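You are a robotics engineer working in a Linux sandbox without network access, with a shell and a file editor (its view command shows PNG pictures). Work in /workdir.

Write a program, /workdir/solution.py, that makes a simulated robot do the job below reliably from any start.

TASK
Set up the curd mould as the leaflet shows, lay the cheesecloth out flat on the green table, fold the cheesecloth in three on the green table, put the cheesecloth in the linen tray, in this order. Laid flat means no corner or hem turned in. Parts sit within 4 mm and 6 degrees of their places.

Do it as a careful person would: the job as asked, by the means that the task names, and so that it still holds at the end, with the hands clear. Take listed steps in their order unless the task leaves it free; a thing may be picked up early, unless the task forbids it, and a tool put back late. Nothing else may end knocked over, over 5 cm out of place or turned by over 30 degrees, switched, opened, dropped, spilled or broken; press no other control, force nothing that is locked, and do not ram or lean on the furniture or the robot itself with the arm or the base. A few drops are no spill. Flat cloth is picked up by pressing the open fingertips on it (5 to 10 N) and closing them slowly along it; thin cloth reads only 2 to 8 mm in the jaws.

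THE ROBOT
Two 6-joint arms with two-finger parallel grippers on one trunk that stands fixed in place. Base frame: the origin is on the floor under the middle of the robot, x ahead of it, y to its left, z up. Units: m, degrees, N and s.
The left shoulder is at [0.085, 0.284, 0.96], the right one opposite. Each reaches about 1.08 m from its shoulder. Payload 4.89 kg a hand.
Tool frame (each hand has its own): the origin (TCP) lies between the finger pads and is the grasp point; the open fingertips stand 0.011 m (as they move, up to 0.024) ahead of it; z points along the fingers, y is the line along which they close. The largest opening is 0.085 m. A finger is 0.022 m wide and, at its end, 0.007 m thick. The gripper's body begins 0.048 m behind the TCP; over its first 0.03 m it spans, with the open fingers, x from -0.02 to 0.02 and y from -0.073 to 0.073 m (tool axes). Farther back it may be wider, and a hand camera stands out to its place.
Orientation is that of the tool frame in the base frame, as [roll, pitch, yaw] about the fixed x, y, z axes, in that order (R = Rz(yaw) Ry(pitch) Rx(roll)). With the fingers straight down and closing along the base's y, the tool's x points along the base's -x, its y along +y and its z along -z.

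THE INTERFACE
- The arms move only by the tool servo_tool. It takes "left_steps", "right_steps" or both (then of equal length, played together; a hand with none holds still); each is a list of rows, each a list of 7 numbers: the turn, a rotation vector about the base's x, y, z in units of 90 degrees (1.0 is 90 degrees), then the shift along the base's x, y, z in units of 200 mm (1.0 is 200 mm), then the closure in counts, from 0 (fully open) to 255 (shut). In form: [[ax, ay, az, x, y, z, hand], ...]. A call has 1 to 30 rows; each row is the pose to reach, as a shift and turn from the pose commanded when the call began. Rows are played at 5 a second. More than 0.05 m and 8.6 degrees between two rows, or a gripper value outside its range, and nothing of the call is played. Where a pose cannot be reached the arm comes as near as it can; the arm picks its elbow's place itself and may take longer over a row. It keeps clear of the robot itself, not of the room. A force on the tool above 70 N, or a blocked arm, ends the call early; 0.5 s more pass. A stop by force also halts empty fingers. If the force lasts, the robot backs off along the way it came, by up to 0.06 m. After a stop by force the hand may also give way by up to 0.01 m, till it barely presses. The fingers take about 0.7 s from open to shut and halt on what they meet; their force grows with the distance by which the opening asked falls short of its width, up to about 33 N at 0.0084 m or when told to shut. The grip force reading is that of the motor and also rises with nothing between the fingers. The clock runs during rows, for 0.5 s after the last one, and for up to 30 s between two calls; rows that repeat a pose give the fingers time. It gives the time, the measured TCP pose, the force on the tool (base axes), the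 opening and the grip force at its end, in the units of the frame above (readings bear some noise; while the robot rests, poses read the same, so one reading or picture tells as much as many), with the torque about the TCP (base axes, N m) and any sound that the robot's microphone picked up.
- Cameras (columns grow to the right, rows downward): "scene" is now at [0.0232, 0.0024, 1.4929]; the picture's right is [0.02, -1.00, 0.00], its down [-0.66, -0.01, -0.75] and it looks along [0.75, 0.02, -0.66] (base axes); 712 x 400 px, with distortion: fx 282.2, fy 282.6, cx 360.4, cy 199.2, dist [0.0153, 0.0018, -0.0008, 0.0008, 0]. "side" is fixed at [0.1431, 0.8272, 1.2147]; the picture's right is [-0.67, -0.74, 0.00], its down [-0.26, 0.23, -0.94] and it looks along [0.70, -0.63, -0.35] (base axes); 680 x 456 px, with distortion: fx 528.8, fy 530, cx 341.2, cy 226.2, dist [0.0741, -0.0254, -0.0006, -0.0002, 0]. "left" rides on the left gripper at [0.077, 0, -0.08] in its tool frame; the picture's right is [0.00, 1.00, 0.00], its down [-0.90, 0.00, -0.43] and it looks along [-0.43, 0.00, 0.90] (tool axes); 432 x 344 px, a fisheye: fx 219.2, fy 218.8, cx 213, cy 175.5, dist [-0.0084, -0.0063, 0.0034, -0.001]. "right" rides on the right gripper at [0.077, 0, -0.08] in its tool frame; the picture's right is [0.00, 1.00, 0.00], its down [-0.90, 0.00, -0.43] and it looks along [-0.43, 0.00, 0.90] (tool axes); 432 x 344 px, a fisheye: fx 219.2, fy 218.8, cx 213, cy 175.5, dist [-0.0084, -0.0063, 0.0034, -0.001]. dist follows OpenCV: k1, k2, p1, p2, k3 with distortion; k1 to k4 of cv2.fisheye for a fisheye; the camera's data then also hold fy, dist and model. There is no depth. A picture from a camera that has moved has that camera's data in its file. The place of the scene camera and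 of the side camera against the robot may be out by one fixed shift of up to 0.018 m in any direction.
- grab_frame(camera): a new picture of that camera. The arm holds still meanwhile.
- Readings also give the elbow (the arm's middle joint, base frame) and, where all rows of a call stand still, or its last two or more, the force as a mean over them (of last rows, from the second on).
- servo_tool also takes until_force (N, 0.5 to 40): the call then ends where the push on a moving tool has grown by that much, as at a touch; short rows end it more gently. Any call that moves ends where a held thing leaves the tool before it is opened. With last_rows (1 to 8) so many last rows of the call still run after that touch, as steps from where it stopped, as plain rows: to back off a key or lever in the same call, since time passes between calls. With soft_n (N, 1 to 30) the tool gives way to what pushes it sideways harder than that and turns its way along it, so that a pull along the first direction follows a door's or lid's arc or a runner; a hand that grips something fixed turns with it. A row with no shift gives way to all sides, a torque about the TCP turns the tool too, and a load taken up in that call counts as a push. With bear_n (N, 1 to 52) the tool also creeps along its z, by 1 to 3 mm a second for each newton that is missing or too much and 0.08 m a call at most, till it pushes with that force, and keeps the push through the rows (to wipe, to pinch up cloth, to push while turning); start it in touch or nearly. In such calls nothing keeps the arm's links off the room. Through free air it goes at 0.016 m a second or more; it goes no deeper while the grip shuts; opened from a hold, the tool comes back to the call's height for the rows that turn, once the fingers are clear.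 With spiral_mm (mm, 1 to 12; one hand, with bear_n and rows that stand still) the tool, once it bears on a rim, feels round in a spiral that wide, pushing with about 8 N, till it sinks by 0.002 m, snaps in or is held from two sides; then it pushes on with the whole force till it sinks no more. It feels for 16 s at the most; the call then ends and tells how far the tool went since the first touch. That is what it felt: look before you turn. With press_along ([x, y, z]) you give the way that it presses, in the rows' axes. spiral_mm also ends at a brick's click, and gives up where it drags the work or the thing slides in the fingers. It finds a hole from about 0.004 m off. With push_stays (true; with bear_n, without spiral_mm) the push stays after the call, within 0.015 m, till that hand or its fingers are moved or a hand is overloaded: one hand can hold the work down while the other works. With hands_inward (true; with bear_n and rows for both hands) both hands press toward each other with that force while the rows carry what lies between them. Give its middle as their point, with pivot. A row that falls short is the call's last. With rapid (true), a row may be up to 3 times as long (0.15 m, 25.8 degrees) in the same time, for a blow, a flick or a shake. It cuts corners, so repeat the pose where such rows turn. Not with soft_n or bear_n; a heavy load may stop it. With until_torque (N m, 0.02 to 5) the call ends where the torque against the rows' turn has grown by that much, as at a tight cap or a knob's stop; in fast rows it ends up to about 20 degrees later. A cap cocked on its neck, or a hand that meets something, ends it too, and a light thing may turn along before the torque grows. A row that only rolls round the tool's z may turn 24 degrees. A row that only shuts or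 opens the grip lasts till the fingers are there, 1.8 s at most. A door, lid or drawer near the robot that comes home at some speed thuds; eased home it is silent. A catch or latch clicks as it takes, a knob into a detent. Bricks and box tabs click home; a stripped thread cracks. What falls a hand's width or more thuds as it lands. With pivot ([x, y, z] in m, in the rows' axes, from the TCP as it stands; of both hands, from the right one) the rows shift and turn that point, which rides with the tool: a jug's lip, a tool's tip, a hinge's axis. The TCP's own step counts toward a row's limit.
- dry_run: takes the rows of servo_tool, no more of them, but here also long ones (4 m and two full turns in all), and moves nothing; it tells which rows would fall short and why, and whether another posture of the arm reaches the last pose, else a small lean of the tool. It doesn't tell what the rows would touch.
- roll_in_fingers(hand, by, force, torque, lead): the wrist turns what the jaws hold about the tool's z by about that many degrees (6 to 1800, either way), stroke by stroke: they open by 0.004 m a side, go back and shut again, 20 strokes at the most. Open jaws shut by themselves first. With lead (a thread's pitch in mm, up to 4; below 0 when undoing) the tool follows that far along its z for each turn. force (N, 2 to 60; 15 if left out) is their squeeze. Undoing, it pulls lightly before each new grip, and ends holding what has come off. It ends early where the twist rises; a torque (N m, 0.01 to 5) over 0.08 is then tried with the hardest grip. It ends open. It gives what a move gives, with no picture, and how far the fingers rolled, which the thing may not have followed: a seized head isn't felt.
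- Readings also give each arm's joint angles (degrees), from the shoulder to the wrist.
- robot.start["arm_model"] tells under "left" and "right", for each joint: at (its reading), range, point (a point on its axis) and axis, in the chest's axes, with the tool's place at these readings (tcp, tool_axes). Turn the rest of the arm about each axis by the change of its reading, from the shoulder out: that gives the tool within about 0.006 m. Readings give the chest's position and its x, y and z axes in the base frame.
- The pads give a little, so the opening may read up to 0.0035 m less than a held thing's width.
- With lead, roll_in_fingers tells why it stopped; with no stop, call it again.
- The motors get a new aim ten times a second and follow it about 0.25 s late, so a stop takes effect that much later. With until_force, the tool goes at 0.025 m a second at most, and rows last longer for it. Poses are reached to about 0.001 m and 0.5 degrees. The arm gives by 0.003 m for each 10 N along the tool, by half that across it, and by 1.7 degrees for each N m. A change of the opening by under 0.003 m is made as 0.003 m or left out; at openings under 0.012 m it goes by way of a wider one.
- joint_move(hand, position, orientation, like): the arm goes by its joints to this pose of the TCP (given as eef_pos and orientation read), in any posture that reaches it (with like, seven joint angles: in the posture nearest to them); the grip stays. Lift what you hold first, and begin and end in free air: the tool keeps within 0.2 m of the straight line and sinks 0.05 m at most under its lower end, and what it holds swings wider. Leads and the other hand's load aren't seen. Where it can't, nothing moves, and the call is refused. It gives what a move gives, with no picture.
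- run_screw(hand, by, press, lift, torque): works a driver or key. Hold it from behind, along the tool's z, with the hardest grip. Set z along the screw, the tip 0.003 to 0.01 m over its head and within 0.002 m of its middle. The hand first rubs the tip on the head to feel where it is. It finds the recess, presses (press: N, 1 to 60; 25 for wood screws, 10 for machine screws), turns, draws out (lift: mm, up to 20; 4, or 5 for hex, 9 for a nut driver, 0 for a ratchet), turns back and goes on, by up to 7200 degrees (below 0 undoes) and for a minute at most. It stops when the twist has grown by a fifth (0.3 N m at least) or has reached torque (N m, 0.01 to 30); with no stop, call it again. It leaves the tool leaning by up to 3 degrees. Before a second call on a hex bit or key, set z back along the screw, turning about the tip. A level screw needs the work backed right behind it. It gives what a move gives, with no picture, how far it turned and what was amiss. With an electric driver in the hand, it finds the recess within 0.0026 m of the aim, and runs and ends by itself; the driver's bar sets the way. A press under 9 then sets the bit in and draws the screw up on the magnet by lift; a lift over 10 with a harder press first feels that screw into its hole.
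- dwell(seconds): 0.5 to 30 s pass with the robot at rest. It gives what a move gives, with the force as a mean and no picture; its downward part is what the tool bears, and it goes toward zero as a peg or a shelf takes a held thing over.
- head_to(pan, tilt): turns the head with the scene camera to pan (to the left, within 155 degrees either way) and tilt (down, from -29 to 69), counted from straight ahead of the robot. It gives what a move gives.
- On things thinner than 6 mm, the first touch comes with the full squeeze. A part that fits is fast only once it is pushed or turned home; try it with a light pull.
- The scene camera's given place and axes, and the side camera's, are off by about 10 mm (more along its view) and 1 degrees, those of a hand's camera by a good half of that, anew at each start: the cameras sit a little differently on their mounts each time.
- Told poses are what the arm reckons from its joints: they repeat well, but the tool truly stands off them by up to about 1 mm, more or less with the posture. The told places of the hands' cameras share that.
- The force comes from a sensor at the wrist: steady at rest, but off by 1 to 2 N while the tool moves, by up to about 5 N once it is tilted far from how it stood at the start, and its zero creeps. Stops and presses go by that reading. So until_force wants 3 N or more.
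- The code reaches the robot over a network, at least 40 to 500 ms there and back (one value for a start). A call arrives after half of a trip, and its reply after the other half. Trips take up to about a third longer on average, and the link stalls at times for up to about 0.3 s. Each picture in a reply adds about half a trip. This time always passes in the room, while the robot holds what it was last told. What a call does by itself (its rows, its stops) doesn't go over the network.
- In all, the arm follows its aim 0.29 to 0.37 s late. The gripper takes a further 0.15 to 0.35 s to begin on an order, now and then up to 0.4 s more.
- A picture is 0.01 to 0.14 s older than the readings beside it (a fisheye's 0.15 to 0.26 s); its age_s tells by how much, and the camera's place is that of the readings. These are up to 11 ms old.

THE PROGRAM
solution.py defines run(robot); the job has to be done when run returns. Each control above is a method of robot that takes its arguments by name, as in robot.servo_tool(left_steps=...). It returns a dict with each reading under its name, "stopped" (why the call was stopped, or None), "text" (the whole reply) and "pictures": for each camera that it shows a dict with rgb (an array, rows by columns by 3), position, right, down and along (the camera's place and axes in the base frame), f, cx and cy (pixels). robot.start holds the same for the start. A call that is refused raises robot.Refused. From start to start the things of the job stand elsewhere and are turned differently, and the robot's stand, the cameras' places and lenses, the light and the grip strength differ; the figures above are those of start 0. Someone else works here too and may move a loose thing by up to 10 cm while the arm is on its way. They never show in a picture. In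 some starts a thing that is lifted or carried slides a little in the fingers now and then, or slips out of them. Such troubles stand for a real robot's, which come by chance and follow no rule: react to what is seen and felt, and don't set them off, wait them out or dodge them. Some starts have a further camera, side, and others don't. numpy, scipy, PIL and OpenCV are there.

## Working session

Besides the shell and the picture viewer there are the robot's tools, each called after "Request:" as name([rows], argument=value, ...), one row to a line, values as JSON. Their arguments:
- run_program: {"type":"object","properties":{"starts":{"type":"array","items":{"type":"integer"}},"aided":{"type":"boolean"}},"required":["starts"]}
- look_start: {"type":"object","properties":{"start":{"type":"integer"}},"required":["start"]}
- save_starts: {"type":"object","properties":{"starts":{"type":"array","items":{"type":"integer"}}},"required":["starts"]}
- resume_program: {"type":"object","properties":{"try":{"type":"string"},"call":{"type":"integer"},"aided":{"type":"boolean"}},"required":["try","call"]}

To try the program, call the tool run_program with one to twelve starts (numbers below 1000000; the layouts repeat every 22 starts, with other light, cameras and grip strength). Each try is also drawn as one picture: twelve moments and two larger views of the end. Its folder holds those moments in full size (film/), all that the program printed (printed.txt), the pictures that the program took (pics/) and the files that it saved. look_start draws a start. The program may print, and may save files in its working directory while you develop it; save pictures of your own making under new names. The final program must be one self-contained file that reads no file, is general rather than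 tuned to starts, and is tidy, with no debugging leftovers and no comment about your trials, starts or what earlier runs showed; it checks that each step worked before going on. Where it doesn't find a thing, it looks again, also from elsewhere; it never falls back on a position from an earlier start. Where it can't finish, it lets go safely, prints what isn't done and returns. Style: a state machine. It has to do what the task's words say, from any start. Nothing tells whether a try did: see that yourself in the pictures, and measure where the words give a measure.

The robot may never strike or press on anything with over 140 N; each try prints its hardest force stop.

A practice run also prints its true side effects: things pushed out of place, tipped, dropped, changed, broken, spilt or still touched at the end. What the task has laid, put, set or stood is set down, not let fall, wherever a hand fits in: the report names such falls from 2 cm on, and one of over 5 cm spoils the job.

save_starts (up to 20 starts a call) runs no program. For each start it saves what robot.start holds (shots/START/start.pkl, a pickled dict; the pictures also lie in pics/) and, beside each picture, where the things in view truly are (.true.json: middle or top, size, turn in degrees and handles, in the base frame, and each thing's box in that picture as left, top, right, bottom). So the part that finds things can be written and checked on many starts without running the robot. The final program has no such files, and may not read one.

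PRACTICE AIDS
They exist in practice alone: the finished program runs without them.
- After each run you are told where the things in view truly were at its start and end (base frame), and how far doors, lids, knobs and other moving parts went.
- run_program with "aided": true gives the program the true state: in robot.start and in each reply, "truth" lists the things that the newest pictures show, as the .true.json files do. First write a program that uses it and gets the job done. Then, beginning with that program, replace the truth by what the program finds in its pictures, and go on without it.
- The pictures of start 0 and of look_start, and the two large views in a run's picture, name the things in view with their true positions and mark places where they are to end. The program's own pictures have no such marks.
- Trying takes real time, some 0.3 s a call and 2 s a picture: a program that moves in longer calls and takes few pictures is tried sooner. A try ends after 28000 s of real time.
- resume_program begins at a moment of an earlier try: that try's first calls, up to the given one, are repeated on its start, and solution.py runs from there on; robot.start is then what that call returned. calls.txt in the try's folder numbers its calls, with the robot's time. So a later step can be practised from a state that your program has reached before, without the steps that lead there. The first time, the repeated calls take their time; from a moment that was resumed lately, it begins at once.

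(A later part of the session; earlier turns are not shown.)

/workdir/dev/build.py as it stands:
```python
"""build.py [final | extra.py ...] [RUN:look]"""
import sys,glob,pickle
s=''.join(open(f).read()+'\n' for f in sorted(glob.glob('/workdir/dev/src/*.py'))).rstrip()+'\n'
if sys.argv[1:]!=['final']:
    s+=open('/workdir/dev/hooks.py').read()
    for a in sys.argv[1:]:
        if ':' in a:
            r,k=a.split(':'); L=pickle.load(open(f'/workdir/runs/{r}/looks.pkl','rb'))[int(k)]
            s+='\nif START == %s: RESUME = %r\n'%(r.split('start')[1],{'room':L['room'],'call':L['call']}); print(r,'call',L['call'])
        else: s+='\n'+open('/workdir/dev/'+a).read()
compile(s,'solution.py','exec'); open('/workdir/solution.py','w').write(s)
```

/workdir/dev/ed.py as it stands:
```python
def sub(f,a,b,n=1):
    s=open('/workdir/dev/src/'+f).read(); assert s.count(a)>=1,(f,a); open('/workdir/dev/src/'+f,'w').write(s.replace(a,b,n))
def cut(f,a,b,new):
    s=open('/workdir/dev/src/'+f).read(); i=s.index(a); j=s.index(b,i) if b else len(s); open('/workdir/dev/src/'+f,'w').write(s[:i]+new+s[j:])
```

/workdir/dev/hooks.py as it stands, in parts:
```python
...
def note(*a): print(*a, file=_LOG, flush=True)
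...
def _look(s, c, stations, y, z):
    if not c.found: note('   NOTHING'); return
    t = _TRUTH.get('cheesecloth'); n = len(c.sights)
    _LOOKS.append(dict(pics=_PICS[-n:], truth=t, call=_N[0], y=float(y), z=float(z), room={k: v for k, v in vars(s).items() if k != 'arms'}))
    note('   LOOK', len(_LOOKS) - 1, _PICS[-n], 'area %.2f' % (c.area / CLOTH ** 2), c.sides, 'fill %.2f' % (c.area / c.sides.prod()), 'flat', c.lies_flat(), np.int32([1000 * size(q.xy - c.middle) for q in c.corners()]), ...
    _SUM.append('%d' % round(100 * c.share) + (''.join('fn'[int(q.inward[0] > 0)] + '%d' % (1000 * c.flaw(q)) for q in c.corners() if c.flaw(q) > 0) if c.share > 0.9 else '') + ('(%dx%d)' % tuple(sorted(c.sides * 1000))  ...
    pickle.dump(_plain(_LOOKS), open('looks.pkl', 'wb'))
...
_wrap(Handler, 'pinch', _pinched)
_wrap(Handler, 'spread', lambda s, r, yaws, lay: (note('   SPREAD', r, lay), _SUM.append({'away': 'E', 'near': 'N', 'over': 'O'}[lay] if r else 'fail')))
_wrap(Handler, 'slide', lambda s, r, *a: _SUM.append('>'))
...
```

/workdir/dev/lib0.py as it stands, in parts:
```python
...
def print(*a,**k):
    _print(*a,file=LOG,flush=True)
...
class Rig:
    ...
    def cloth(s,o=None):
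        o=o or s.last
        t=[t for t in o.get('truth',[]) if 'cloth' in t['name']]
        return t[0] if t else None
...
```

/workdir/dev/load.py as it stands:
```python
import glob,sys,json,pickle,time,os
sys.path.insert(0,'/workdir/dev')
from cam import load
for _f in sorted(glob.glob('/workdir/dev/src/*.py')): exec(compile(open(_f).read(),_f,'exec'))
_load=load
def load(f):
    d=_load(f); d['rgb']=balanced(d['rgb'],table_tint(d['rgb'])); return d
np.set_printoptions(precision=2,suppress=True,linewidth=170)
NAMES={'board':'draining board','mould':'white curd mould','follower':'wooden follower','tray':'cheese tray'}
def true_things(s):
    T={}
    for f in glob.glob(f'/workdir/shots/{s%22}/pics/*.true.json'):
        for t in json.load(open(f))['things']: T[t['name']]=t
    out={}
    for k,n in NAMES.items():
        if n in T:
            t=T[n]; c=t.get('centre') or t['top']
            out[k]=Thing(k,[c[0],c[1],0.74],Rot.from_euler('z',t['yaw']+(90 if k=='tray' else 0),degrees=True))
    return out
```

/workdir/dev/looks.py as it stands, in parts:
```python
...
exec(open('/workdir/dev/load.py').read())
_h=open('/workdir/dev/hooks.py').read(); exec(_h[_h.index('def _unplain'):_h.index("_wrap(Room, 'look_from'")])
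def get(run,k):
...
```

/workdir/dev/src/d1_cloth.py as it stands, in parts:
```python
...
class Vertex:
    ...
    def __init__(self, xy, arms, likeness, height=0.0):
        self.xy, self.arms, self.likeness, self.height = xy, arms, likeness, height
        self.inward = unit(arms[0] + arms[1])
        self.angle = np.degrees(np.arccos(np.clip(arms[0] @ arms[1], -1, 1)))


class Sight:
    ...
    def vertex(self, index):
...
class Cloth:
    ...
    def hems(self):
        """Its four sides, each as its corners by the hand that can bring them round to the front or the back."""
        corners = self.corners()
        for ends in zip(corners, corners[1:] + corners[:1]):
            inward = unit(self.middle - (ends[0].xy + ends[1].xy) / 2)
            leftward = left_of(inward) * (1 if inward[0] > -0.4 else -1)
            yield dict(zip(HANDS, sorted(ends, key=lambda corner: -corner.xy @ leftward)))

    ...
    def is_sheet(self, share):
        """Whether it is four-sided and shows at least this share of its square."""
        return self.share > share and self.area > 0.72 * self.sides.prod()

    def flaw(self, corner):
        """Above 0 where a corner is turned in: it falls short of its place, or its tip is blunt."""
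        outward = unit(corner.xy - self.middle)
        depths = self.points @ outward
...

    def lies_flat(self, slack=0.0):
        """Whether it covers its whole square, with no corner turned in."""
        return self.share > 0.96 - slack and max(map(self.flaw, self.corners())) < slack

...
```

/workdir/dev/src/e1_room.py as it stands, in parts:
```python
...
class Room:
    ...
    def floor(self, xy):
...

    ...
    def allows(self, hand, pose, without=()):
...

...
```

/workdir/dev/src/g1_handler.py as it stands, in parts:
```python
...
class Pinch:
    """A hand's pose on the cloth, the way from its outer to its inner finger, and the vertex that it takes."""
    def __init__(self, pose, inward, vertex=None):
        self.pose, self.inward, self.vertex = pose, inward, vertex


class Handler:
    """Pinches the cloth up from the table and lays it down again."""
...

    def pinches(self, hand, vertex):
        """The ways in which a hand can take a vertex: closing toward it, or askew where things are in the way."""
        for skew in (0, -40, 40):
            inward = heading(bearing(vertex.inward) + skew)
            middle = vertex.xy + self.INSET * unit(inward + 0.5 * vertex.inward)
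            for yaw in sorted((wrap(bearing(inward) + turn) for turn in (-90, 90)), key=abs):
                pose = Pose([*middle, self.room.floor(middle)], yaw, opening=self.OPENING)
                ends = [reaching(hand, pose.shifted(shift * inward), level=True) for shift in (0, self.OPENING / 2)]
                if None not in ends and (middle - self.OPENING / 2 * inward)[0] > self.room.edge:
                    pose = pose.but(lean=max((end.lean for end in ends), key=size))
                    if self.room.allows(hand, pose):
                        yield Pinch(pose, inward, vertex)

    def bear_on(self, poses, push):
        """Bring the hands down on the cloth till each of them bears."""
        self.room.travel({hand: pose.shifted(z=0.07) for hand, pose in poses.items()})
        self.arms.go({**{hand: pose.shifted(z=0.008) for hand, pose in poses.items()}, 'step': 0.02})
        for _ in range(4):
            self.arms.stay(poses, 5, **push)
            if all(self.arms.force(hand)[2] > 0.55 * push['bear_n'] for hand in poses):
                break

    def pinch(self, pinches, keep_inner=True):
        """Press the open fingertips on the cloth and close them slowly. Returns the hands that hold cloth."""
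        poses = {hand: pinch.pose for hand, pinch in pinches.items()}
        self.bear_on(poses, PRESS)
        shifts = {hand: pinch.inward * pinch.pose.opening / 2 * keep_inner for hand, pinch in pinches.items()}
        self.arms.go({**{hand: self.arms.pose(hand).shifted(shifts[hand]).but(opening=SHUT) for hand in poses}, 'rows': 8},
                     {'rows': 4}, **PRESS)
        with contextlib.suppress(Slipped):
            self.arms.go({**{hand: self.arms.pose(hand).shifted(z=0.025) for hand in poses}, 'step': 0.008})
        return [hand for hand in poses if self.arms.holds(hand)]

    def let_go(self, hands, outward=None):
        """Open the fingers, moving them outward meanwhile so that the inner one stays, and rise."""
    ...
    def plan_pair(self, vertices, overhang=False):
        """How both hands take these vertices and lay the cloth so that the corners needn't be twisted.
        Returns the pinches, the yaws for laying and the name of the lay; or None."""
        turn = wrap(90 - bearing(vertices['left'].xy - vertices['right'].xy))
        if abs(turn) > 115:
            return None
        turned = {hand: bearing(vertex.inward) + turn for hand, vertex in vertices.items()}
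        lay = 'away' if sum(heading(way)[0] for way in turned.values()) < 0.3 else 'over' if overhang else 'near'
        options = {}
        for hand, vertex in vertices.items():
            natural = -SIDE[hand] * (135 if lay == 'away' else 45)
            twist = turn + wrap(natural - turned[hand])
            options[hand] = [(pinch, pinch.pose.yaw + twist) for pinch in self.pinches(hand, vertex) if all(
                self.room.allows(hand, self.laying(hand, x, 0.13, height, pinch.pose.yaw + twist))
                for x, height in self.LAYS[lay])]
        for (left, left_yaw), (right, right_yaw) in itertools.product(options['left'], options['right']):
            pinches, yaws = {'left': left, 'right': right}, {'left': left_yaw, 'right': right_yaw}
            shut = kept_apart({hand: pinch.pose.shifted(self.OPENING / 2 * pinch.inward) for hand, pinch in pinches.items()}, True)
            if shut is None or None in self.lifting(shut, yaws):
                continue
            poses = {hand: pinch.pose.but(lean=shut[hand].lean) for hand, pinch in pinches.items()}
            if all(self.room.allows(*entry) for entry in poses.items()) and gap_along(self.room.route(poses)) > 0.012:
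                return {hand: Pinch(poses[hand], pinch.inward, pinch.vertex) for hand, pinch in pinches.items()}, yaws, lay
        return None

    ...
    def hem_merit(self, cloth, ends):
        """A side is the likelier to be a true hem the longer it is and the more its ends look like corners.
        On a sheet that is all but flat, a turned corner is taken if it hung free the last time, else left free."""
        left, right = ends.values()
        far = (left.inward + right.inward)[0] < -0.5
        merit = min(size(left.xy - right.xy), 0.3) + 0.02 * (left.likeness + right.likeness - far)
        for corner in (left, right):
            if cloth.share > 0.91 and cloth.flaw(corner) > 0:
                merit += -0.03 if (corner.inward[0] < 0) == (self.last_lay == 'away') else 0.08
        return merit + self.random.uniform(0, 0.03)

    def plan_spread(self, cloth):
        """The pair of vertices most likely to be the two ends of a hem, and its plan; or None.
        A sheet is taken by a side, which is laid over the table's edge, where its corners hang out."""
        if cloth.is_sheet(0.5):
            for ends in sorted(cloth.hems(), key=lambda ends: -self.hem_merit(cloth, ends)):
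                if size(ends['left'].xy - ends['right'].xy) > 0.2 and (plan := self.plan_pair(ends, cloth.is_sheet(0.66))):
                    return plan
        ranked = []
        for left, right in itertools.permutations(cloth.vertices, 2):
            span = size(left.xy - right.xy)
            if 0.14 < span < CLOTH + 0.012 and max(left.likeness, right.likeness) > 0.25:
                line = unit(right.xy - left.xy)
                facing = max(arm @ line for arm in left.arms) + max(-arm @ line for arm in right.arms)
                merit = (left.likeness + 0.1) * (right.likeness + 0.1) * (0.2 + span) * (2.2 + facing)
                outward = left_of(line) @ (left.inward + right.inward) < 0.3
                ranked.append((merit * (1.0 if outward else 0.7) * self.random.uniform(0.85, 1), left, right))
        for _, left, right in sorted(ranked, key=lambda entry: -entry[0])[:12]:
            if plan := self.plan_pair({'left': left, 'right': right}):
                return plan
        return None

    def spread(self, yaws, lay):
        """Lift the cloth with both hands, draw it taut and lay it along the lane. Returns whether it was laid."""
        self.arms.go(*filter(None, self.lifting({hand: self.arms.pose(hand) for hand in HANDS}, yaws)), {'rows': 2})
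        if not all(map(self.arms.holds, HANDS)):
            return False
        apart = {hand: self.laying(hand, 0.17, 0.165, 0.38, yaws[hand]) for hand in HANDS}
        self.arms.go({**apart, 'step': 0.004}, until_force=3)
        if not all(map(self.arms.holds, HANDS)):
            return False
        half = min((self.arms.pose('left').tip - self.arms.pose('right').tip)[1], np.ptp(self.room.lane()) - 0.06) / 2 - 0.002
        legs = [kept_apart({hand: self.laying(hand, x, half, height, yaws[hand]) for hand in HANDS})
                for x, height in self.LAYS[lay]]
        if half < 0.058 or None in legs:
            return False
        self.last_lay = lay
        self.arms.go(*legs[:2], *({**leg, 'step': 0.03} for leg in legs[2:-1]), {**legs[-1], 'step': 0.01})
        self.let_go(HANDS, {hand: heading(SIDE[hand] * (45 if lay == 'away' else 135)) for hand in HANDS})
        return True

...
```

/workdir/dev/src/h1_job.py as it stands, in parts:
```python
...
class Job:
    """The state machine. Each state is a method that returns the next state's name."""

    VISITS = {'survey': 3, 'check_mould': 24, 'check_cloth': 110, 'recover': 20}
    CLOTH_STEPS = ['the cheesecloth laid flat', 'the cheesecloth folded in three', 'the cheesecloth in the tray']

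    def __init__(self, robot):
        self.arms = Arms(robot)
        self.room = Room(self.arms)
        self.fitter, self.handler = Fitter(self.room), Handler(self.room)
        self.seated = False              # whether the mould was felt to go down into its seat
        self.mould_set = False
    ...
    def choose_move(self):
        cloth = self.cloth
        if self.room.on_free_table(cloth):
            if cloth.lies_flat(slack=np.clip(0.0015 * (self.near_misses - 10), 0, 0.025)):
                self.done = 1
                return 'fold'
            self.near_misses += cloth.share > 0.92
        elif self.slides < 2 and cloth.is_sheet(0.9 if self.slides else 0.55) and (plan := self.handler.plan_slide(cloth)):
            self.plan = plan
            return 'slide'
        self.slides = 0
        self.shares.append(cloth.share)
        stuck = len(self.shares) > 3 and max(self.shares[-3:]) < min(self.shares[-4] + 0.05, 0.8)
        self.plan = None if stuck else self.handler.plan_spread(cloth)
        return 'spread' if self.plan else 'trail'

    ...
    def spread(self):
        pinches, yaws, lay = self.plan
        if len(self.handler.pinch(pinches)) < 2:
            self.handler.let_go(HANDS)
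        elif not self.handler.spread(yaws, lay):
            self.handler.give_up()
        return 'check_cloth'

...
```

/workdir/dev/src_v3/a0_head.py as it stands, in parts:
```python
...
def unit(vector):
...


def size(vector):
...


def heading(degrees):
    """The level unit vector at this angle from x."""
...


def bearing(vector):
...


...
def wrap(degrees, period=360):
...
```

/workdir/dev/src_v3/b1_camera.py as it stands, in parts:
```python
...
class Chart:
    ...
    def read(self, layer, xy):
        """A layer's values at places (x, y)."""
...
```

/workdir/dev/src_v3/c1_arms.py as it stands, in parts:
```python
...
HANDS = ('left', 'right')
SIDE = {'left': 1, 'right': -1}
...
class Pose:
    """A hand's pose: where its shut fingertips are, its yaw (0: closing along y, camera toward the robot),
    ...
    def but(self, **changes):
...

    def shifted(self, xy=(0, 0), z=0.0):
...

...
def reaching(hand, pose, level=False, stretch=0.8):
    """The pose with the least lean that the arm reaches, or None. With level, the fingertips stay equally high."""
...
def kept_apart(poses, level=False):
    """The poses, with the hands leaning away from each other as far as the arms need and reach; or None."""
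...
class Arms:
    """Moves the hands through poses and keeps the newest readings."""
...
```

```bash
cd /workdir; cp -r dev/src dev/src_v4; python - <<'E'
exec(open('dev/ed.py').read())
sub('d1_cloth.py','''        self.angle = np.degrees(np.arccos(np.clip(arms[0] @ arms[1], -1, 1)))
''','''        self.angle = np.degrees(np.arccos(np.clip(arms[0] @ arms[1], -1, 1)))
        self.stubborn = False            # whether it is a corner that stays turned in
''')
cut('g1_handler.py','    def pinches(self, hand, vertex):','    def bear_on','''    def pinches(self, hand, vertex):
        """The ways in which a hand can take a vertex: closing toward it, or askew where things are in the way.
        A corner that stays turned in is taken nearer to its tip, and a little differently each time."""
        opening, inset, skews = self.OPENING, self.INSET, (0, -40, 40)
        if vertex.stubborn:
            opening = self.random.uniform(0.04, self.OPENING)
            inset = opening / 2 - self.random.uniform(0, 0.018)
            skews = self.random.permutation(skews) if self.random.random() < 0.4 else skews
        for skew in skews:
            inward = heading(bearing(vertex.inward) + skew)
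            middle = vertex.xy + inset * unit(inward + 0.5 * vertex.inward)
            for yaw in sorted((wrap(bearing(inward) + turn) for turn in (-90, 90)), key=abs):
                pose = Pose([*middle, self.room.floor(middle)], yaw, opening=opening)
                ends = [reaching(hand, pose.shifted(shift * inward), level=True) for shift in (0, opening / 2)]
                if None not in ends and (middle - opening / 2 * inward)[0] > self.room.edge:
                    pose = pose.but(lean=max((end.lean for end in ends), key=size))
                    if self.room.allows(hand, pose):
                        yield Pinch(pose, inward, vertex)

''')
sub('g1_handler.py','''            shut = kept_apart({hand: pinch.pose.shifted(self.OPENING / 2 * pinch.inward) for hand, pinch in pinches.items()}, True)
''','''            shut = kept_apart({hand: pinch.pose.shifted(pinch.reach) for hand, pinch in pinches.items()}, level=True)
''')
sub('g1_handler.py','''        self.pose, self.inward, self.vertex = pose, inward, vertex
''','''        self.pose, self.inward, self.vertex = pose, inward, vertex
        self.reach = inward * pose.opening / 2           # from between the fingers to the inner one
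''')
sub('g1_handler.py','''        shifts = {hand: pinch.inward * pinch.pose.opening / 2 * keep_inner for hand, pinch in pinches.items()}
''','''        shifts = {hand: pinch.reach * keep_inner for hand, pinch in pinches.items()}
''')
sub('g1_handler.py','''            if cloth.share > 0.91 and cloth.flaw(corner) > 0:
''','''            if cloth.all_but_flat() and cloth.flaw(corner) > 0:
''')
cut('g1_handler.py','    def plan_spread(self, cloth):','        ranked = []','''    def plan_spread(self, cloth, stubborn):
        """The pair of vertices most likely to be the two ends of a hem, and its plan; or None.
        A sheet is taken by a side, which is laid over the table's edge, where its corners hang out."""
        if cloth.is_sheet(0.5):
            for ends in sorted(cloth.hems(), key=lambda ends: -self.hem_merit(cloth, ends)):
                for corner in ends.values():
                    corner.stubborn = stubborn and cloth.all_but_flat() and cloth.flaw(corner) > 0.003
                if size(ends['left'].xy - ends['right'].xy) > 0.2 and (plan := self.plan_pair(ends, cloth.is_sheet(0.66))):
                    return plan
''')
sub('g1_handler.py','''    def spread(self, yaws, lay):''','''    def spread(self, yaws, lay, tension):''')
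sub('g1_handler.py','''until_force=3)''','''until_force=tension)''')
sub('d1_cloth.py','''    def lies_flat(self, slack=0.0):''','''    def all_but_flat(self):
        """Whether it lies open but for a corner or two."""
        return self.share > 0.88 and self.area > 0.84 * self.sides.prod()

    def lies_flat(self, slack=0.0):''')
sub('h1_job.py','self.near_misses += cloth.share > 0.92','self.near_misses += cloth.all_but_flat()')
sub('h1_job.py','self.handler.plan_spread(cloth)','self.handler.plan_spread(cloth, stubborn=self.near_misses > 4)')
sub('h1_job.py','''        if len(self.handler.pinch(pinches)) < 2:
            self.handler.let_go(HANDS)
        elif not self.handler.spread(yaws, lay):''','''        tension = 8 if any(pinch.vertex.stubborn for pinch in pinches.values()) else 3
        if len(self.handler.pinch(pinches)) < 2:
            self.handler.let_go(HANDS)
        elif not self.handler.spread(yaws, lay, tension):''')
sub('h1_job.py',"'check_cloth': 110","'check_cloth': 130")
s=open('dev/hooks.py').read()
s=s.replace("lambda s, r, yaws, lay: (note('   SPREAD', r, lay), _SUM.append({'away': 'E', 'near': 'N', 'over': 'O'}[lay] if r else 'fail'))","lambda s, r, yaws, lay, t: (note('   SPREAD', r, lay, t), _SUM.append(({'away': 'E', 'near': 'N', 'over': 'O'}[lay] if r else 'fail') + '*' * (t > 3)))")
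s=s.replace("if c.share > 0.9 else ''","if c.share > 0.87 else ''")
open('dev/hooks.py','w').write(s)
E
python - <<'E'
import pickle,sys
sys.path.insert(0,'/workdir/dev')
import re
for s in (319,314):
    print(s,[l for l in open(f'/workdir/runs/041_start{s}/log.txt') if l.startswith('SUM')])
    for l in open(f'/workdir/runs/041_start{s}/log.txt'):
        if 'LOOK' in l: print(l[:110].rstrip())
E
cat dev/x10.py; cat dev/looks.py
```

```text
319 ['SUM m+ in f- f+ in 17 [x+ x+] N 33 [x+ x+] E 72 [x+ x+] O 68 > 92 > 92 [x+ x+] O 71 > 94 [x+ x+] O 73 > 93 [x+ x+] O 74 > 93 [x+ x+] O 71 > 91 [x+ x+] O 74 > 94 [x+ x+] O 72 > 94 [x+ x+] O 74 > 93 [x+ x+] O 71 > 94 [x+ x+] O 73 > 94 [x+ x+] O 74 > 94 [x+ x+] O 71 > 94 [x+ x+] O 71 > 94 [x+ x+] O 74 > 93 [x+ x+] O 73 > 94 [x+ x+] O 68 > 93 [x+ x+] O 74 > 94 [x+ x+] O 74 > 93 [x+ x+] O 71 > 93 [x+ x+] O 74 > 93 [x+ x+] O 74 > 94 [x+ x+] O 74 > 94 [x+ x+] O 72 > 94 [x+ x+] O TIMECAP\n']
   LOOK 0 098_left.png area 0.17 [0.187 0.132] fill 0.69 flat False [ 81  85  61 103] folded False None (0.92,
   LOOK 1 122_left.png area 0.33 [0.194 0.231] fill 0.74 flat False [130 123 120  97] folded False None (0.79,
   LOOK 2 144_left.png area 0.72 [0.245 0.313] fill 0.94 flat False [175 186 186 191] folded False None (0.62,
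   LOOK 3 166_left.png area 0.68 [0.305 0.251] fill 0.88 flat False [180 179 162 188] folded False None (0.83,
   LOOK 4 183_left.png area 0.92 [0.318 0.317] fill 0.92 flat False [214 202 214 183] folded False None (0.93,
   LOOK 5 199_left.png area 0.92 [0.318 0.317] fill 0.91 flat False [214 201 213 182] folded False None (0.92,
   LOOK 6 220_left.png area 0.71 [0.311 0.251] fill 0.91 flat False [197 155 186 174] folded False None (0.58,
   LOOK 7 236_left.png area 0.94 [0.319 0.318] fill 0.92 flat False [218 180 213 200] folded False None (0.59,
   LOOK 8 257_left.png area 0.73 [0.32  0.249] fill 0.92 flat False [178 194 159 205] folded False None (0.83,
   LOOK 9 273_left.png area 0.93 [0.319 0.319] fill 0.91 flat False [219 201 217 182] folded False None (0.92,
   LOOK 10 294_left.png area 0.74 [0.321 0.253] fill 0.91 flat False [205 159 195 174] folded False None (0.58
   LOOK 11 311_left.png area 0.93 [0.318 0.319] fill 0.92 flat False [201 220 182 218] folded False None (0.62
   LOOK 12 331_left.png area 0.71 [0.307 0.251] fill 0.92 flat False [191 158 192 170] folded False None (0.83
   LOOK 13 347_left.png area 0.91 [0.306 0.316] fill 0.93 flat False [206 184 213 198] folded False None (0.92
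   LOOK 14 367_left.png area 0.74 [0.252 0.326] fill 0.90 flat False [207 174 193 162] folded False None (0.58
   LOOK 15 384_left.png area 0.94 [0.317 0.32 ] fill 0.92 flat False [201 213 187 216] folded False None (0.92
   LOOK 16 405_left.png area 0.72 [0.315 0.25 ] fill 0.92 flat False [199 161 188 177] folded False None (0.83
   LOOK 17 421_left.png area 0.94 [0.32  0.318] fill 0.93 flat False [216 185 215 201] folded False None (0.61
   LOOK 18 441_left.png area 0.74 [0.317 0.254] fill 0.92 flat False [177 192 162 205] folded False None (0.83
   LOOK 19 457_left.png area 0.93 [0.316 0.321] fill 0.92 flat False [201 215 187 214] folded False None (0.92
   LOOK 20 478_left.png area 0.71 [0.314 0.249] fill 0.91 flat False [197 158 185 176] folded False None (0.82
   LOOK 21 493_left.png area 0.94 [0.318 0.318] fill 0.92 flat False [215 181 212 201] folded False None (0.92
   LOOK 22 513_left.png area 0.73 [0.315 0.253] fill 0.92 flat False [201 159 189 174] folded False None (0.58
   LOOK 23 529_left.png area 0.94 [0.318 0.317] fill 0.93 flat False [202 211 184 213] folded False None (0.92
   LOOK 24 548_left.png area 0.74 [0.321 0.251] fill 0.91 flat False [178 188 162 206] folded False None (0.58
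   LOOK 25 564_left.png area 0.94 [0.32 0.32] fill 0.92 flat False [200 214 190 217] folded False None (0.92,-
   LOOK 26 584_left.png area 0.71 [0.306 0.253] fill 0.91 flat False [175 186 162 196] folded False None (0.83
   LOOK 27 599_left.png area 0.94 [0.319 0.319] fill 0.92 flat False [215 199 215 188] folded False None (0.93
   LOOK 28 619_left.png area 0.71 [0.315 0.245] fill 0.92 flat False [199 160 185 179] folded False None (0.58
   LOOK 29 634_left.png area 0.94 [0.318 0.319] fill 0.92 flat False [212 186 213 203] folded False None (0.61
   LOOK 30 654_left.png area 0.74 [0.32  0.253] fill 0.92 flat False [176 189 163 206] folded False None (0.82
   LOOK 31 670_left.png area 0.93 [0.32  0.319] fill 0.92 flat False [200 212 187 219] folded False None (0.92
   LOOK 32 690_left.png area 0.73 [0.254 0.314] fill 0.91 flat False [177 200 161 192] folded False None (0.83
   LOOK 33 705_left.png area 0.94 [0.319 0.318] fill 0.92 flat False [212 187 217 200] folded False None (0.93
   LOOK 34 725_left.png area 0.68 [0.306 0.249] fill 0.89 flat False [192 153 179 183] folded False None (0.58
   LOOK 35 740_left.png area 0.93 [0.319 0.322] fill 0.90 flat False [215 178 214 200] folded False None (0.60
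   LOOK 36 760_left.png area 0.74 [0.312 0.254] fill 0.93 flat False [200 159 191 174] folded False None (0.58
   LOOK 37 775_left.png area 0.94 [0.315 0.322] fill 0.92 flat False [208 182 216 197] folded False None (0.93
   LOOK 38 795_left.png area 0.74 [0.319 0.254] fill 0.91 flat False [176 185 163 204] folded False None (0.58
   LOOK 39 810_left.png area 0.93 [0.321 0.316] fill 0.92 flat False [199 209 188 219] folded False None (0.61
   LOOK 40 830_left.png area 0.71 [0.252 0.305] fill 0.92 flat False [195 177 182 161] folded False None (0.58
   LOOK 41 845_left.png area 0.93 [0.32  0.319] fill 0.91 flat False [214 198 212 186] folded False None (0.92
   LOOK 42 864_left.png area 0.74 [0.262 0.32 ] fill 0.88 flat False [194 196 165 186] folded False None (0.58
   LOOK 43 880_left.png area 0.93 [0.32  0.319] fill 0.92 flat False [215 186 213 199] folded False None (0.59
   LOOK 44 899_left.png area 0.74 [0.314 0.261] fill 0.90 flat False [197 164 188 191] folded False None (0.58
   LOOK 45 915_left.png area 0.94 [0.319 0.319] fill 0.92 flat False [213 183 214 202] folded False None (0.60
   LOOK 46 934_left.png area 0.74 [0.321 0.254] fill 0.91 flat False [177 190 164 208] folded False None (0.83
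   LOOK 47 949_left.png area 0.94 [0.32  0.319] fill 0.92 flat False [198 215 189 220] folded False None (0.92
   LOOK 48 969_left.png area 0.72 [0.315 0.253] fill 0.90 flat False [199 162 189 177] folded False None (0.83
   LOOK 49 984_left.png area 0.94 [0.318 0.319] fill 0.92 flat False [213 191 216 201] folded False None (0.93
314 ['SUM m+ in f+ in 19 [x+ x+] E 38 [x+ x+] E 49 [x+ x+] N 54 [x+ x+] N 54 [x+ x+] E 98 [x+ x+] O 79 > 99 [x+ x+] O 81 > 100 [+ +] F 33(109x328) [+ +] S 32(112x334)\n']
   LOOK 0 081_left.png area 0.19 [0.211 0.126] fill 0.71 flat False [88 94 87 99] folded False None (0.96,0.04
   LOOK 1 105_left.png area 0.38 [0.238 0.247] fill 0.65 flat False [159 132 131 128] folded False None (0.71,
   LOOK 2 127_left.png area 0.49 [0.304 0.227] fill 0.71 flat False [151 147 140 183] folded False None (0.71,
   LOOK 3 148_left.png area 0.54 [0.287 0.303] fill 0.62 flat False [181 162 168 143] folded False None (0.65,
   LOOK 4 170_left.png area 0.54 [0.296 0.271] fill 0.67 flat False [170 155 129 186] folded False None (0.58,
   LOOK 5 192_left.png area 0.98 [0.318 0.322] fill 0.96 flat False [210 212 196 219] folded False None (0.64,
   LOOK 6 213_left.png area 0.79 [0.32  0.254] fill 0.97 flat False [196 192 175 200] folded False None (0.58,
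   LOOK 7 229_left.png area 0.99 [0.317 0.322] fill 0.97 flat False [207 217 199 213] folded False None (0.92,
   LOOK 8 250_left.png area 0.81 [0.316 0.256] fill 0.99 flat False [199 195 181 199] folded False None (0.58,
   LOOK 9 266_left.png area 1.00 [0.322 0.319] fill 0.97 flat True [215 204 219 203] folded False None (0.92,-
   LOOK 10 284_left.png area 0.33 [0.329 0.11 ] fill 0.91 flat False [157 162 165 172] folded True None (0.61,
   LOOK 11 308_right.png area 0.32 [0.334 0.112] fill 0.86 flat False [169 168 162 166] folded True None (0.65
def unpinch(self, cloth, corner, inset, turn, force=8):
    out = unit(corner.xy - cloth.middle)
    hand = 'left' if out[1] > 0 else 'right'
    yaw = wrap(bearing(out) + 90 + turn, 180)
    p = reaching(hand, Pose([*(corner.xy - inset * out), self.room.level], yaw, opening=0.014), level=True)
    push = dict(bear_n=force, press_along=[0, 0, -1])
    self.room.travel({OTHER[hand]: self.room.rest(OTHER[hand])})
    self.bear_on({hand: p}, push)
    self.arms.go({hand: self.arms.pose(hand).but(opening=0.08), 'rows': 10}, {'rows': 2}, **push)
    self.arms.go({hand: self.arms.pose(hand).shifted(z=0.06)})
VARIANTS = [(0.028, 90), (0.015, 0), (0.02, 45), (0.02, -45), (0.015, 90), (0.04, 90)]
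def main(job):
    job.mould_set = job.seated = True
    cloth = job.room.look_at_cloth()
    place = max(cloth.corners(), key=cloth.flaw).xy
    for v in VARIANTS:
        corner = min(cloth.corners(), key=lambda c: size(c.xy - place))
        unpinch(job.handler, cloth, corner, *v)
        cloth = job.room.look_at_cloth()
        if cloth.share < 0.8 or cloth.lies_flat(): break
"""looks.py RUN:idx,idx ... [size] [per]  -> v/a.png"""
exec(open('/workdir/dev/load.py').read())
_h=open('/workdir/dev/hooks.py').read(); exec(_h[_h.index('def _unplain'):_h.index("_wrap(Room, 'look_from'")])
def get(run,k):
    L=_unplain(pickle.load(open(f'/workdir/runs/{run}/looks.pkl','rb'))[k])
    room=Room.__new__(Room); vars(room).update(L['room'])
    return L,room
def nlooks(run): return len(pickle.load(open(f'/workdir/runs/{run}/looks.pkl','rb')))
def views(run,L,room): return [View(load(f'/workdir/runs/{run}/pics/{p}'),room.mounts[p[4:-4]]) for p in L['pics']]
def cloth_of(run,k):
    L,room=get(run,k); middle=L.get('y',np.mean(room.lane()))
    chart=Chart(room.edge-0.03,room.edge+0.55,middle-0.36,middle+0.36,L.get('z',room.level)+0.001,0.00125)
    S=[]
    for v in views(run,L,room):
        room.view=lambda h,v=v:v; S.append(room.sight(None,chart))
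    return L,room,Cloth(S)
def top(run,L,room,c,half,px):
    ch=Chart(c[0]-half,c[0]+half,c[1]-half,c[1]+half,L.get('z',room.level)+0.001,2*half/px); best=np.full(ch.xy.shape[:2],-1e9); im=np.zeros(best.shape+(3,))
    for v in views(run,L,room):
        col,seen=v.sample(ch.points); r=ch.points-v.place; q=np.where(seen,-size(r)**2/-r[...,2],-1e9); m=q>best; im[m]=col[m]; best[m]=q[m]
    return ch,np.clip(im,0,255).astype(np.uint8)[::-1,::-1,::-1].copy()
def tile(run,k,px=400,half=0.22,marks=True):
    L,room=get(run,k); t=L['truth'] or dict(centre=cloth_of(run,k)[2].middle,own_corners=[],lies_open=0,top_z=0.74); c=np.array(t['centre'][:2]); ch,im=top(run,L,room,c,half,px); im=cv2.resize(im,(px,px))
    P=lambda xy:(int(round((c[1]+half-xy[1])/ch.step-1)),int(round((c[0]+half-xy[0])/ch.step-1)))
    for i,q in enumerate(t['own_corners']):
        cv2.circle(im,P(q),3,(0,0,255),1); cv2.putText(im,'%d:%d'%(i,round(1000*q[2]-740)),P(q),0,0.35,(0,0,255))
    for h,xy,inw,ok in L.get('pinch',[]):
        cv2.line(im,P(np.array(xy)-0.031*np.array(inw)),P(np.array(xy)+0.031*np.array(inw)),(0,200,255) if ok else (0,0,0),1)
    cv2.putText(im,'%s:%d %d%% z%d'%(run[4:].replace('start',''),k,100*t['lies_open'],1000*t['top_z']-740),(3,14),0,0.45,(0,255,255))
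    return im
def montage(T,per):
    T=T+[np.zeros_like(T[0])]*(-len(T)%per); cv2.imwrite('/workdir/v/a.png',np.vstack([np.hstack(T[i:i+per]) for i in range(0,len(T),per)]))
if __name__=='__main__':
    n=[int(a) for a in sys.argv[1:] if a.isdigit()]+[400,4][len([a for a in sys.argv[1:] if a.isdigit()]):]
    T=[]
    for a in sys.argv[1:]:
        if ':' in a:
            r,ks=a.split(':'); T+=[tile(r,int(k),n[0]) for k in (ks.split(',') if ks else range(nlooks(r)))]
    montage(T,n[1])
```

```bash
cd /workdir; cat > dev/x13.py <<'E'
CAP = 800
Job.fold = lambda job: 'finish'
def hem_merit(self, cloth, ends):
    left, right = ends.values()
    far = (left.inward + right.inward)[0] < -0.5
    merit = min(size(left.xy - right.xy), 0.3) + 0.02 * (left.likeness + right.likeness - far)
    return merit - 10 * sum(max(cloth.flaw(c), 0) for c in (left, right)) + self.random.uniform(0, 0.03)
Handler.hem_merit = hem_merit
_go = Arms.go; _K = [0]
def go(self, *legs, **o):
    r = _go(self, *legs, **o)
    if o.get('until_force') == 3 and all(map(self.holds, HANDS)):
        k = _K[0] = _K[0] + 1
        pat = [[(0.06, 0), (-0.06, 0)] * 5, [(0.07, 0), (0.07, 0), (-0.07, 0), (-0.07, 0)] * 3, [(0, 0.07), (0, -0.05)] * 5][(k - 1) % 3]
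        rows = lambda s: [[0, 0, 0, x / 0.2, -s * 0.004 / 0.2, z / 0.2, 255] for x, z in [(0, 0)] + pat + [(0, 0)] * 5]
        self.reading = self.robot.servo_tool(left_steps=rows(1), right_steps=rows(-1), rapid=True)
        _SUM.append('shake%d' % k)
        _go(self, {**{h: self.pose(h).shifted([0, SIDE[h] * 0.004]) for h in HANDS}, 'rows': 6})
    return r
Arms.go = go
E
python dev/build.py x13.py 041_start319:5
```

```text
041_start319 call 169
```

Request:
resume_program(try="041_start319", call=169, aided=true)

```text
start 319: the program ran to its end; ended at 718 s after 159 calls; force stops 0; side effects: none; picture: runs/050_start319/film.png
truly, at the start (base frame, m): draining board middle [0.745, 0.308, 0.753], turned -97.0 degrees; white curd mould middle [0.862, 0.515, 0.769], turned -90.0 degrees; wooden follower middle [0.689, 0.489, 0.762], turned 34.0 degrees; cheesecloth middle [0.908, 0.031, 0.766], its own corners [[0.875, 0.059, 0.741], [0.913, -0.052, 0.741], [0.851, 0.03, 0.749], [0.899, 0.14, 0.741]], 18% lying open; green table top [0.875, 0.05, 0.74], turned -90.0 degrees; cheese tray top [0.825, -0.3, 0.746], turned -90.0 degrees; linen tray middle [0.825, -0.3, 0.755], turned -90.0 degrees
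truly, at the end (base frame, m): draining board middle [0.745, 0.308, 0.753], turned -97.0 degrees; white curd mould middle [0.746, 0.308, 0.787], turned -89.0 degrees; wooden follower middle [0.746, 0.308, 0.818], turned 28.0 degrees; cheesecloth middle [0.68, 0.027, 0.737], its own corners [[0.571, 0.178, 0.703], [0.802, 0.143, 0.741], [0.838, -0.125, 0.741], [0.576, -0.114, 0.703]], 83% lying open; green table top [0.875, 0.05, 0.74], turned -90.0 degrees; cheese tray top [0.825, -0.3, 0.746], turned -90.0 degrees; linen tray middle [0.825, -0.3, 0.755], turned -90.0 degrees
Not done: the cheesecloth laid flat
Not done: the cheesecloth folded in three
Not done: the cheesecloth in the tray
92n1f20 [c0+ c3+] shake1 O 72 > 93n2f18 > 93n1f21 [c3+ c2+] shake2 O 76 > 94f19n0 [c0+ c3+] shake3 O 73 > 93n0f22 > 93n0f23 [c0+ c3+] shake4 O TIMECAP | done 0 real 859
```

```bash
cd /workdir; cat > dev/x14.py <<'E'
CAP = 1700
Job.fold = lambda job: 'finish'
_main = main
def main(job):
    job.near_misses = 5; job.handler.last_lay = 'over'; _main(job)
E
python - <<'E'
exec(open('/workdir/dev/ed.py').read())
sub('h1_job.py','np.clip(0.0015 * (self.near_misses - 10), 0, 0.025)','np.clip(0.0005 * (self.near_misses - 10), 0, 0.006)')
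E
python dev/build.py x14.py 041_start319:5
```

```text
041_start319 call 169
```

Request:
resume_program(try="041_start319", call=169, aided=true)

```text
start 319: the program ran to its end; ended at 1014 s after 273 calls; force stops 0; side effects: none; picture: runs/051_start319/film.png
truly, at the start (base frame, m): draining board middle [0.745, 0.308, 0.753], turned -97.0 degrees; white curd mould middle [0.862, 0.515, 0.769], turned -90.0 degrees; wooden follower middle [0.689, 0.489, 0.762], turned 34.0 degrees; cheesecloth middle [0.908, 0.031, 0.766], its own corners [[0.875, 0.059, 0.741], [0.913, -0.052, 0.741], [0.851, 0.03, 0.749], [0.899, 0.14, 0.741]], 18% lying open; green table top [0.875, 0.05, 0.74], turned -90.0 degrees; cheese tray top [0.825, -0.3, 0.746], turned -90.0 degrees; linen tray middle [0.825, -0.3, 0.755], turned -90.0 degrees
truly, at the end (base frame, m): draining board middle [0.745, 0.308, 0.753], turned -97.0 degrees; white curd mould middle [0.746, 0.308, 0.787], turned -89.0 degrees; wooden follower middle [0.746, 0.308, 0.818], turned 28.0 degrees; cheesecloth middle [0.766, 0.066, 0.754], its own corners [[0.758, 0.037, 0.741], [0.62, 0.096, 0.779], [0.752, -0.099, 0.744], [0.899, 0.056, 0.741]], 50% lying open; green table top [0.875, 0.05, 0.74], turned -90.0 degrees; cheese tray top [0.825, -0.3, 0.746], turned -90.0 degrees; linen tray middle [0.825, -0.3, 0.755], turned -90.0 degrees
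Trouble in spread: stopped in row 6 (right hand): the held thing left the tool; the commanded pose is now the measured one
Trouble in spread: stopped in row 20 (left hand): the held thing left the tool; the commanded pose is now the measured one
Not done: the cheesecloth laid flat
Not done: the cheesecloth folded in three
Not done: the cheesecloth in the tray
92n1f20 [c1+ c0+] O* 74 > 94n17 [c2+ c3+] E 91n16f14 [c2+ c1+] ! T 22 [c3- x+] 23 [c3+ x+] E 48 [c2+] T 40 [x+] T 31 [x+ c0+] E 64 [c2+ c3+] N 89n25f28 > 91n15f23 [c1+ c2-] 87n18f38 [c3+ c0+] O 69 > 92f29n6 [c0+ c1+] ! T TIMECAP | done 0 real 1727
```

```bash
cd /workdir; ls runs | tail -3; python dev/looks.py 051_start319: 400 5; grep -n -B3 -A3 "left the tool" runs/051_start319/log.txt | cut -c1-260 | head -60
```

```text
049_start319
050_start319
051_start319
40-#213 t=464 r=272 n4  L [0.9052, 0.1481, 0.7718] F[-0.3, 0.2, 0.6] w0.0616 g0 R [0.8949, -0.1068, 0.7723] F[0.6, 0.3, 0.0] w0.0619 g0 
41-#214 t=466 r=278 n5 bear_n L [0.9052, 0.1482, 0.7598] F[-0.7, 0.4, 4.6] w0.0619 g1 R [0.8948, -0.1059, 0.76] F[0.1, 0.2, 4.5] w0.0619 g1 
42-#215 t=470 r=295 n12 bear_n L [0.9048, 0.1172, 0.7658] F[0.6, 1.7, 7.1] w0.0063 g5 R [0.8734, -0.0844, 0.7655] F[0.2, 1.3, 8.2] w0.0021 g33 
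43:#216 t=471 r=302 n4  L [0.9048, 0.1171, 0.7833] F[-0.2, 0.0, 0.0] w0.0038 g1 R [0.873, -0.0841, 0.7825] F[0.5, 0.5, -0.6] w0.0021 g33 stopped in row 4 (left hand): the held thing left the tool; the commanded pose is now the measured one
44-#217 t=473 r=308 n1  L [0.9049, 0.1172, 0.7911] F[-0.3, 0.3, 0.0] w0.0021 g33 R [0.873, -0.0844, 0.7903] F[0.6, 0.8, -1.0] w0.0021 g32 
45-   PINCH ['left', 'right'] left [0.905 0.148] yaw -1 lean 0 c2(0.91,0.18 h0 a84 l0.83) right [ 0.894 -0.107] yaw 46 lean 0 c3(0.92,-0.13 h0 a90 l0.26)
46-#218 t=477 r=326 n14  L [0.7497, 0.1227, 1.1443] F[0.0, 0.0, 0.2] w0.0021 g33 R [0.7501, -0.0815, 1.1443] F[0.6, 1.0, -0.4] w0.0021 g33 
--
62-#235 t=517 r=442 n4  L [0.8686, 0.127, 0.7862] F[0.0, 0.2, -0.1] w0.0018 g32 R [0.645, 0.0944, 0.79] F[1.2, 0.2, -2.2] w0.0046 g10 
63-   PINCH ['left', 'right'] left [0.887 0.152] yaw -38 lean 0 c2(0.91,0.18 h0 a81 l0.83) right [0.631 0.113] yaw -128 lean 14 c1(0.63,0.12 h0 a100 l0.00)
64-#236 t=522 r=465 n19  L [0.7501, 0.1316, 1.144] F[0.1, 0.2, 0.0] w0.0018 g33 R [0.7498, -0.0905, 1.1448] F[0.3, 1.6, -0.3] w0.0038 g8 
65:#237 t=524 r=474 n14 until_force L [0.7502, 0.1535, 1.1448] F[-0.1, -0.2, 0.0] w0.0018 g33 R [0.7507, -0.1112, 1.1443] F[0.6, 0.5, -0.6] w0.0000 g27 stopped in row 6 (right hand): the held thing left the tool; the commanded pose is now the measured one
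66-== recover
67-== set_down
68-#238 t=527 r=483 n9  R [0.7504, -0.1813, 1.1944] F[1.1, 0.3, -0.5] w0.0347 g0 
--
83-#255 t=568 r=582 n5 bear_n L [0.8228, 0.0795, 0.7606] F[-0.6, -0.2, 2.9] w0.0619 g0 R [0.8239, -0.0561, 0.7617] F[-0.8, 0.5, 9.0] w0.0633 g3 
84-#256 t=570 r=589 n5 bear_n L [0.8227, 0.0795, 0.7605] F[-0.9, -0.2, 6.4] w0.0619 g1 R [0.8239, -0.0563, 0.7618] F[0.1, 0.3, 7.2] w0.0633 g2 
85-#257 t=574 r=613 n12 bear_n L [0.8329, 0.0505, 0.7661] F[1.1, -0.3, 5.8] w0.0003 g1 R [0.8054, -0.0323, 0.7677] F[1.6, 1.4, 7.8] w0.0028 g33 
86:#258 t=576 r=622 n4  L [0.8332, 0.0505, 0.788] F[0.0, -0.3, 0.6] w0.0000 g0 R [0.8042, -0.0326, 0.7862] F[1.1, 0.2, -2.9] w0.0024 g33 stopped in row 4 (left hand): the held thing left the tool; the commanded pose is now the measured one
87-#259 t=577 r=629 n1  L [0.8333, 0.0504, 0.7913] F[0.0, -0.8, -0.1] w0.0000 g0 R [0.8058, -0.0326, 0.793] F[1.4, -0.2, -2.7] w0.0024 g33 
88-   PINCH ['right'] left [0.817 0.078] yaw 18 lean 14 c3(0.82,0.11 h8 a80 l0.26) right [ 0.83  -0.051] yaw 39 lean 20 (0.85,-0.07 h14 a85 l0.19)
89-#260 t=583 r=646 n10  L [0.832, 0.0509, 0.881] F[-0.1, 0.0, 0.4] w0.0553 g0 R [0.8056, -0.0325, 0.8828] F[1.4, -0.1, -2.6] w0.0542 g0 
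--
253-#433 t=980 r=1640 n12 bear_n L [0.6441, -0.0783, 0.7663] F[0.7, 0.0, 6.9] w0.0021 g3 R [0.8797, -0.0256, 0.7656] F[0.7, -1.8, 6.9] w0.0018 g23 
254-#434 t=981 r=1646 n4  L [0.6435, -0.0781, 0.7882] F[0.0, 0.2, 0.5] w0.0021 g3 R [0.8786, -0.0244, 0.7854] F[0.4, 0.5, -2.0] w0.0018 g23 
255-   PINCH ['left', 'right'] left [ 0.626 -0.104] yaw -41 lean 8 c0(0.61,-0.13 h0 a78 l0.57) right [ 0.882 -0.055] yaw 6 lean 2 c1(0.89,-0.08 h0 a107 l0.01)
256:#435 t=986 r=1663 n20  L [0.7498, 0.1403, 1.1439] F[-0.4, -0.6, 0.4] w0.0007 g0 R [0.7497, -0.0997, 1.1445] F[1.2, 1.2, -1.4] w0.0018 g23 stopped in row 20 (left hand): the held thing left the tool; the commanded pose is now the measured one
257-== recover
258-== set_down
259-#436 t=990 r=1672 n9  L [0.7496, 0.2105, 1.1941] F[-0.4, -0.7, 0.4] w0.0347 g0 
```

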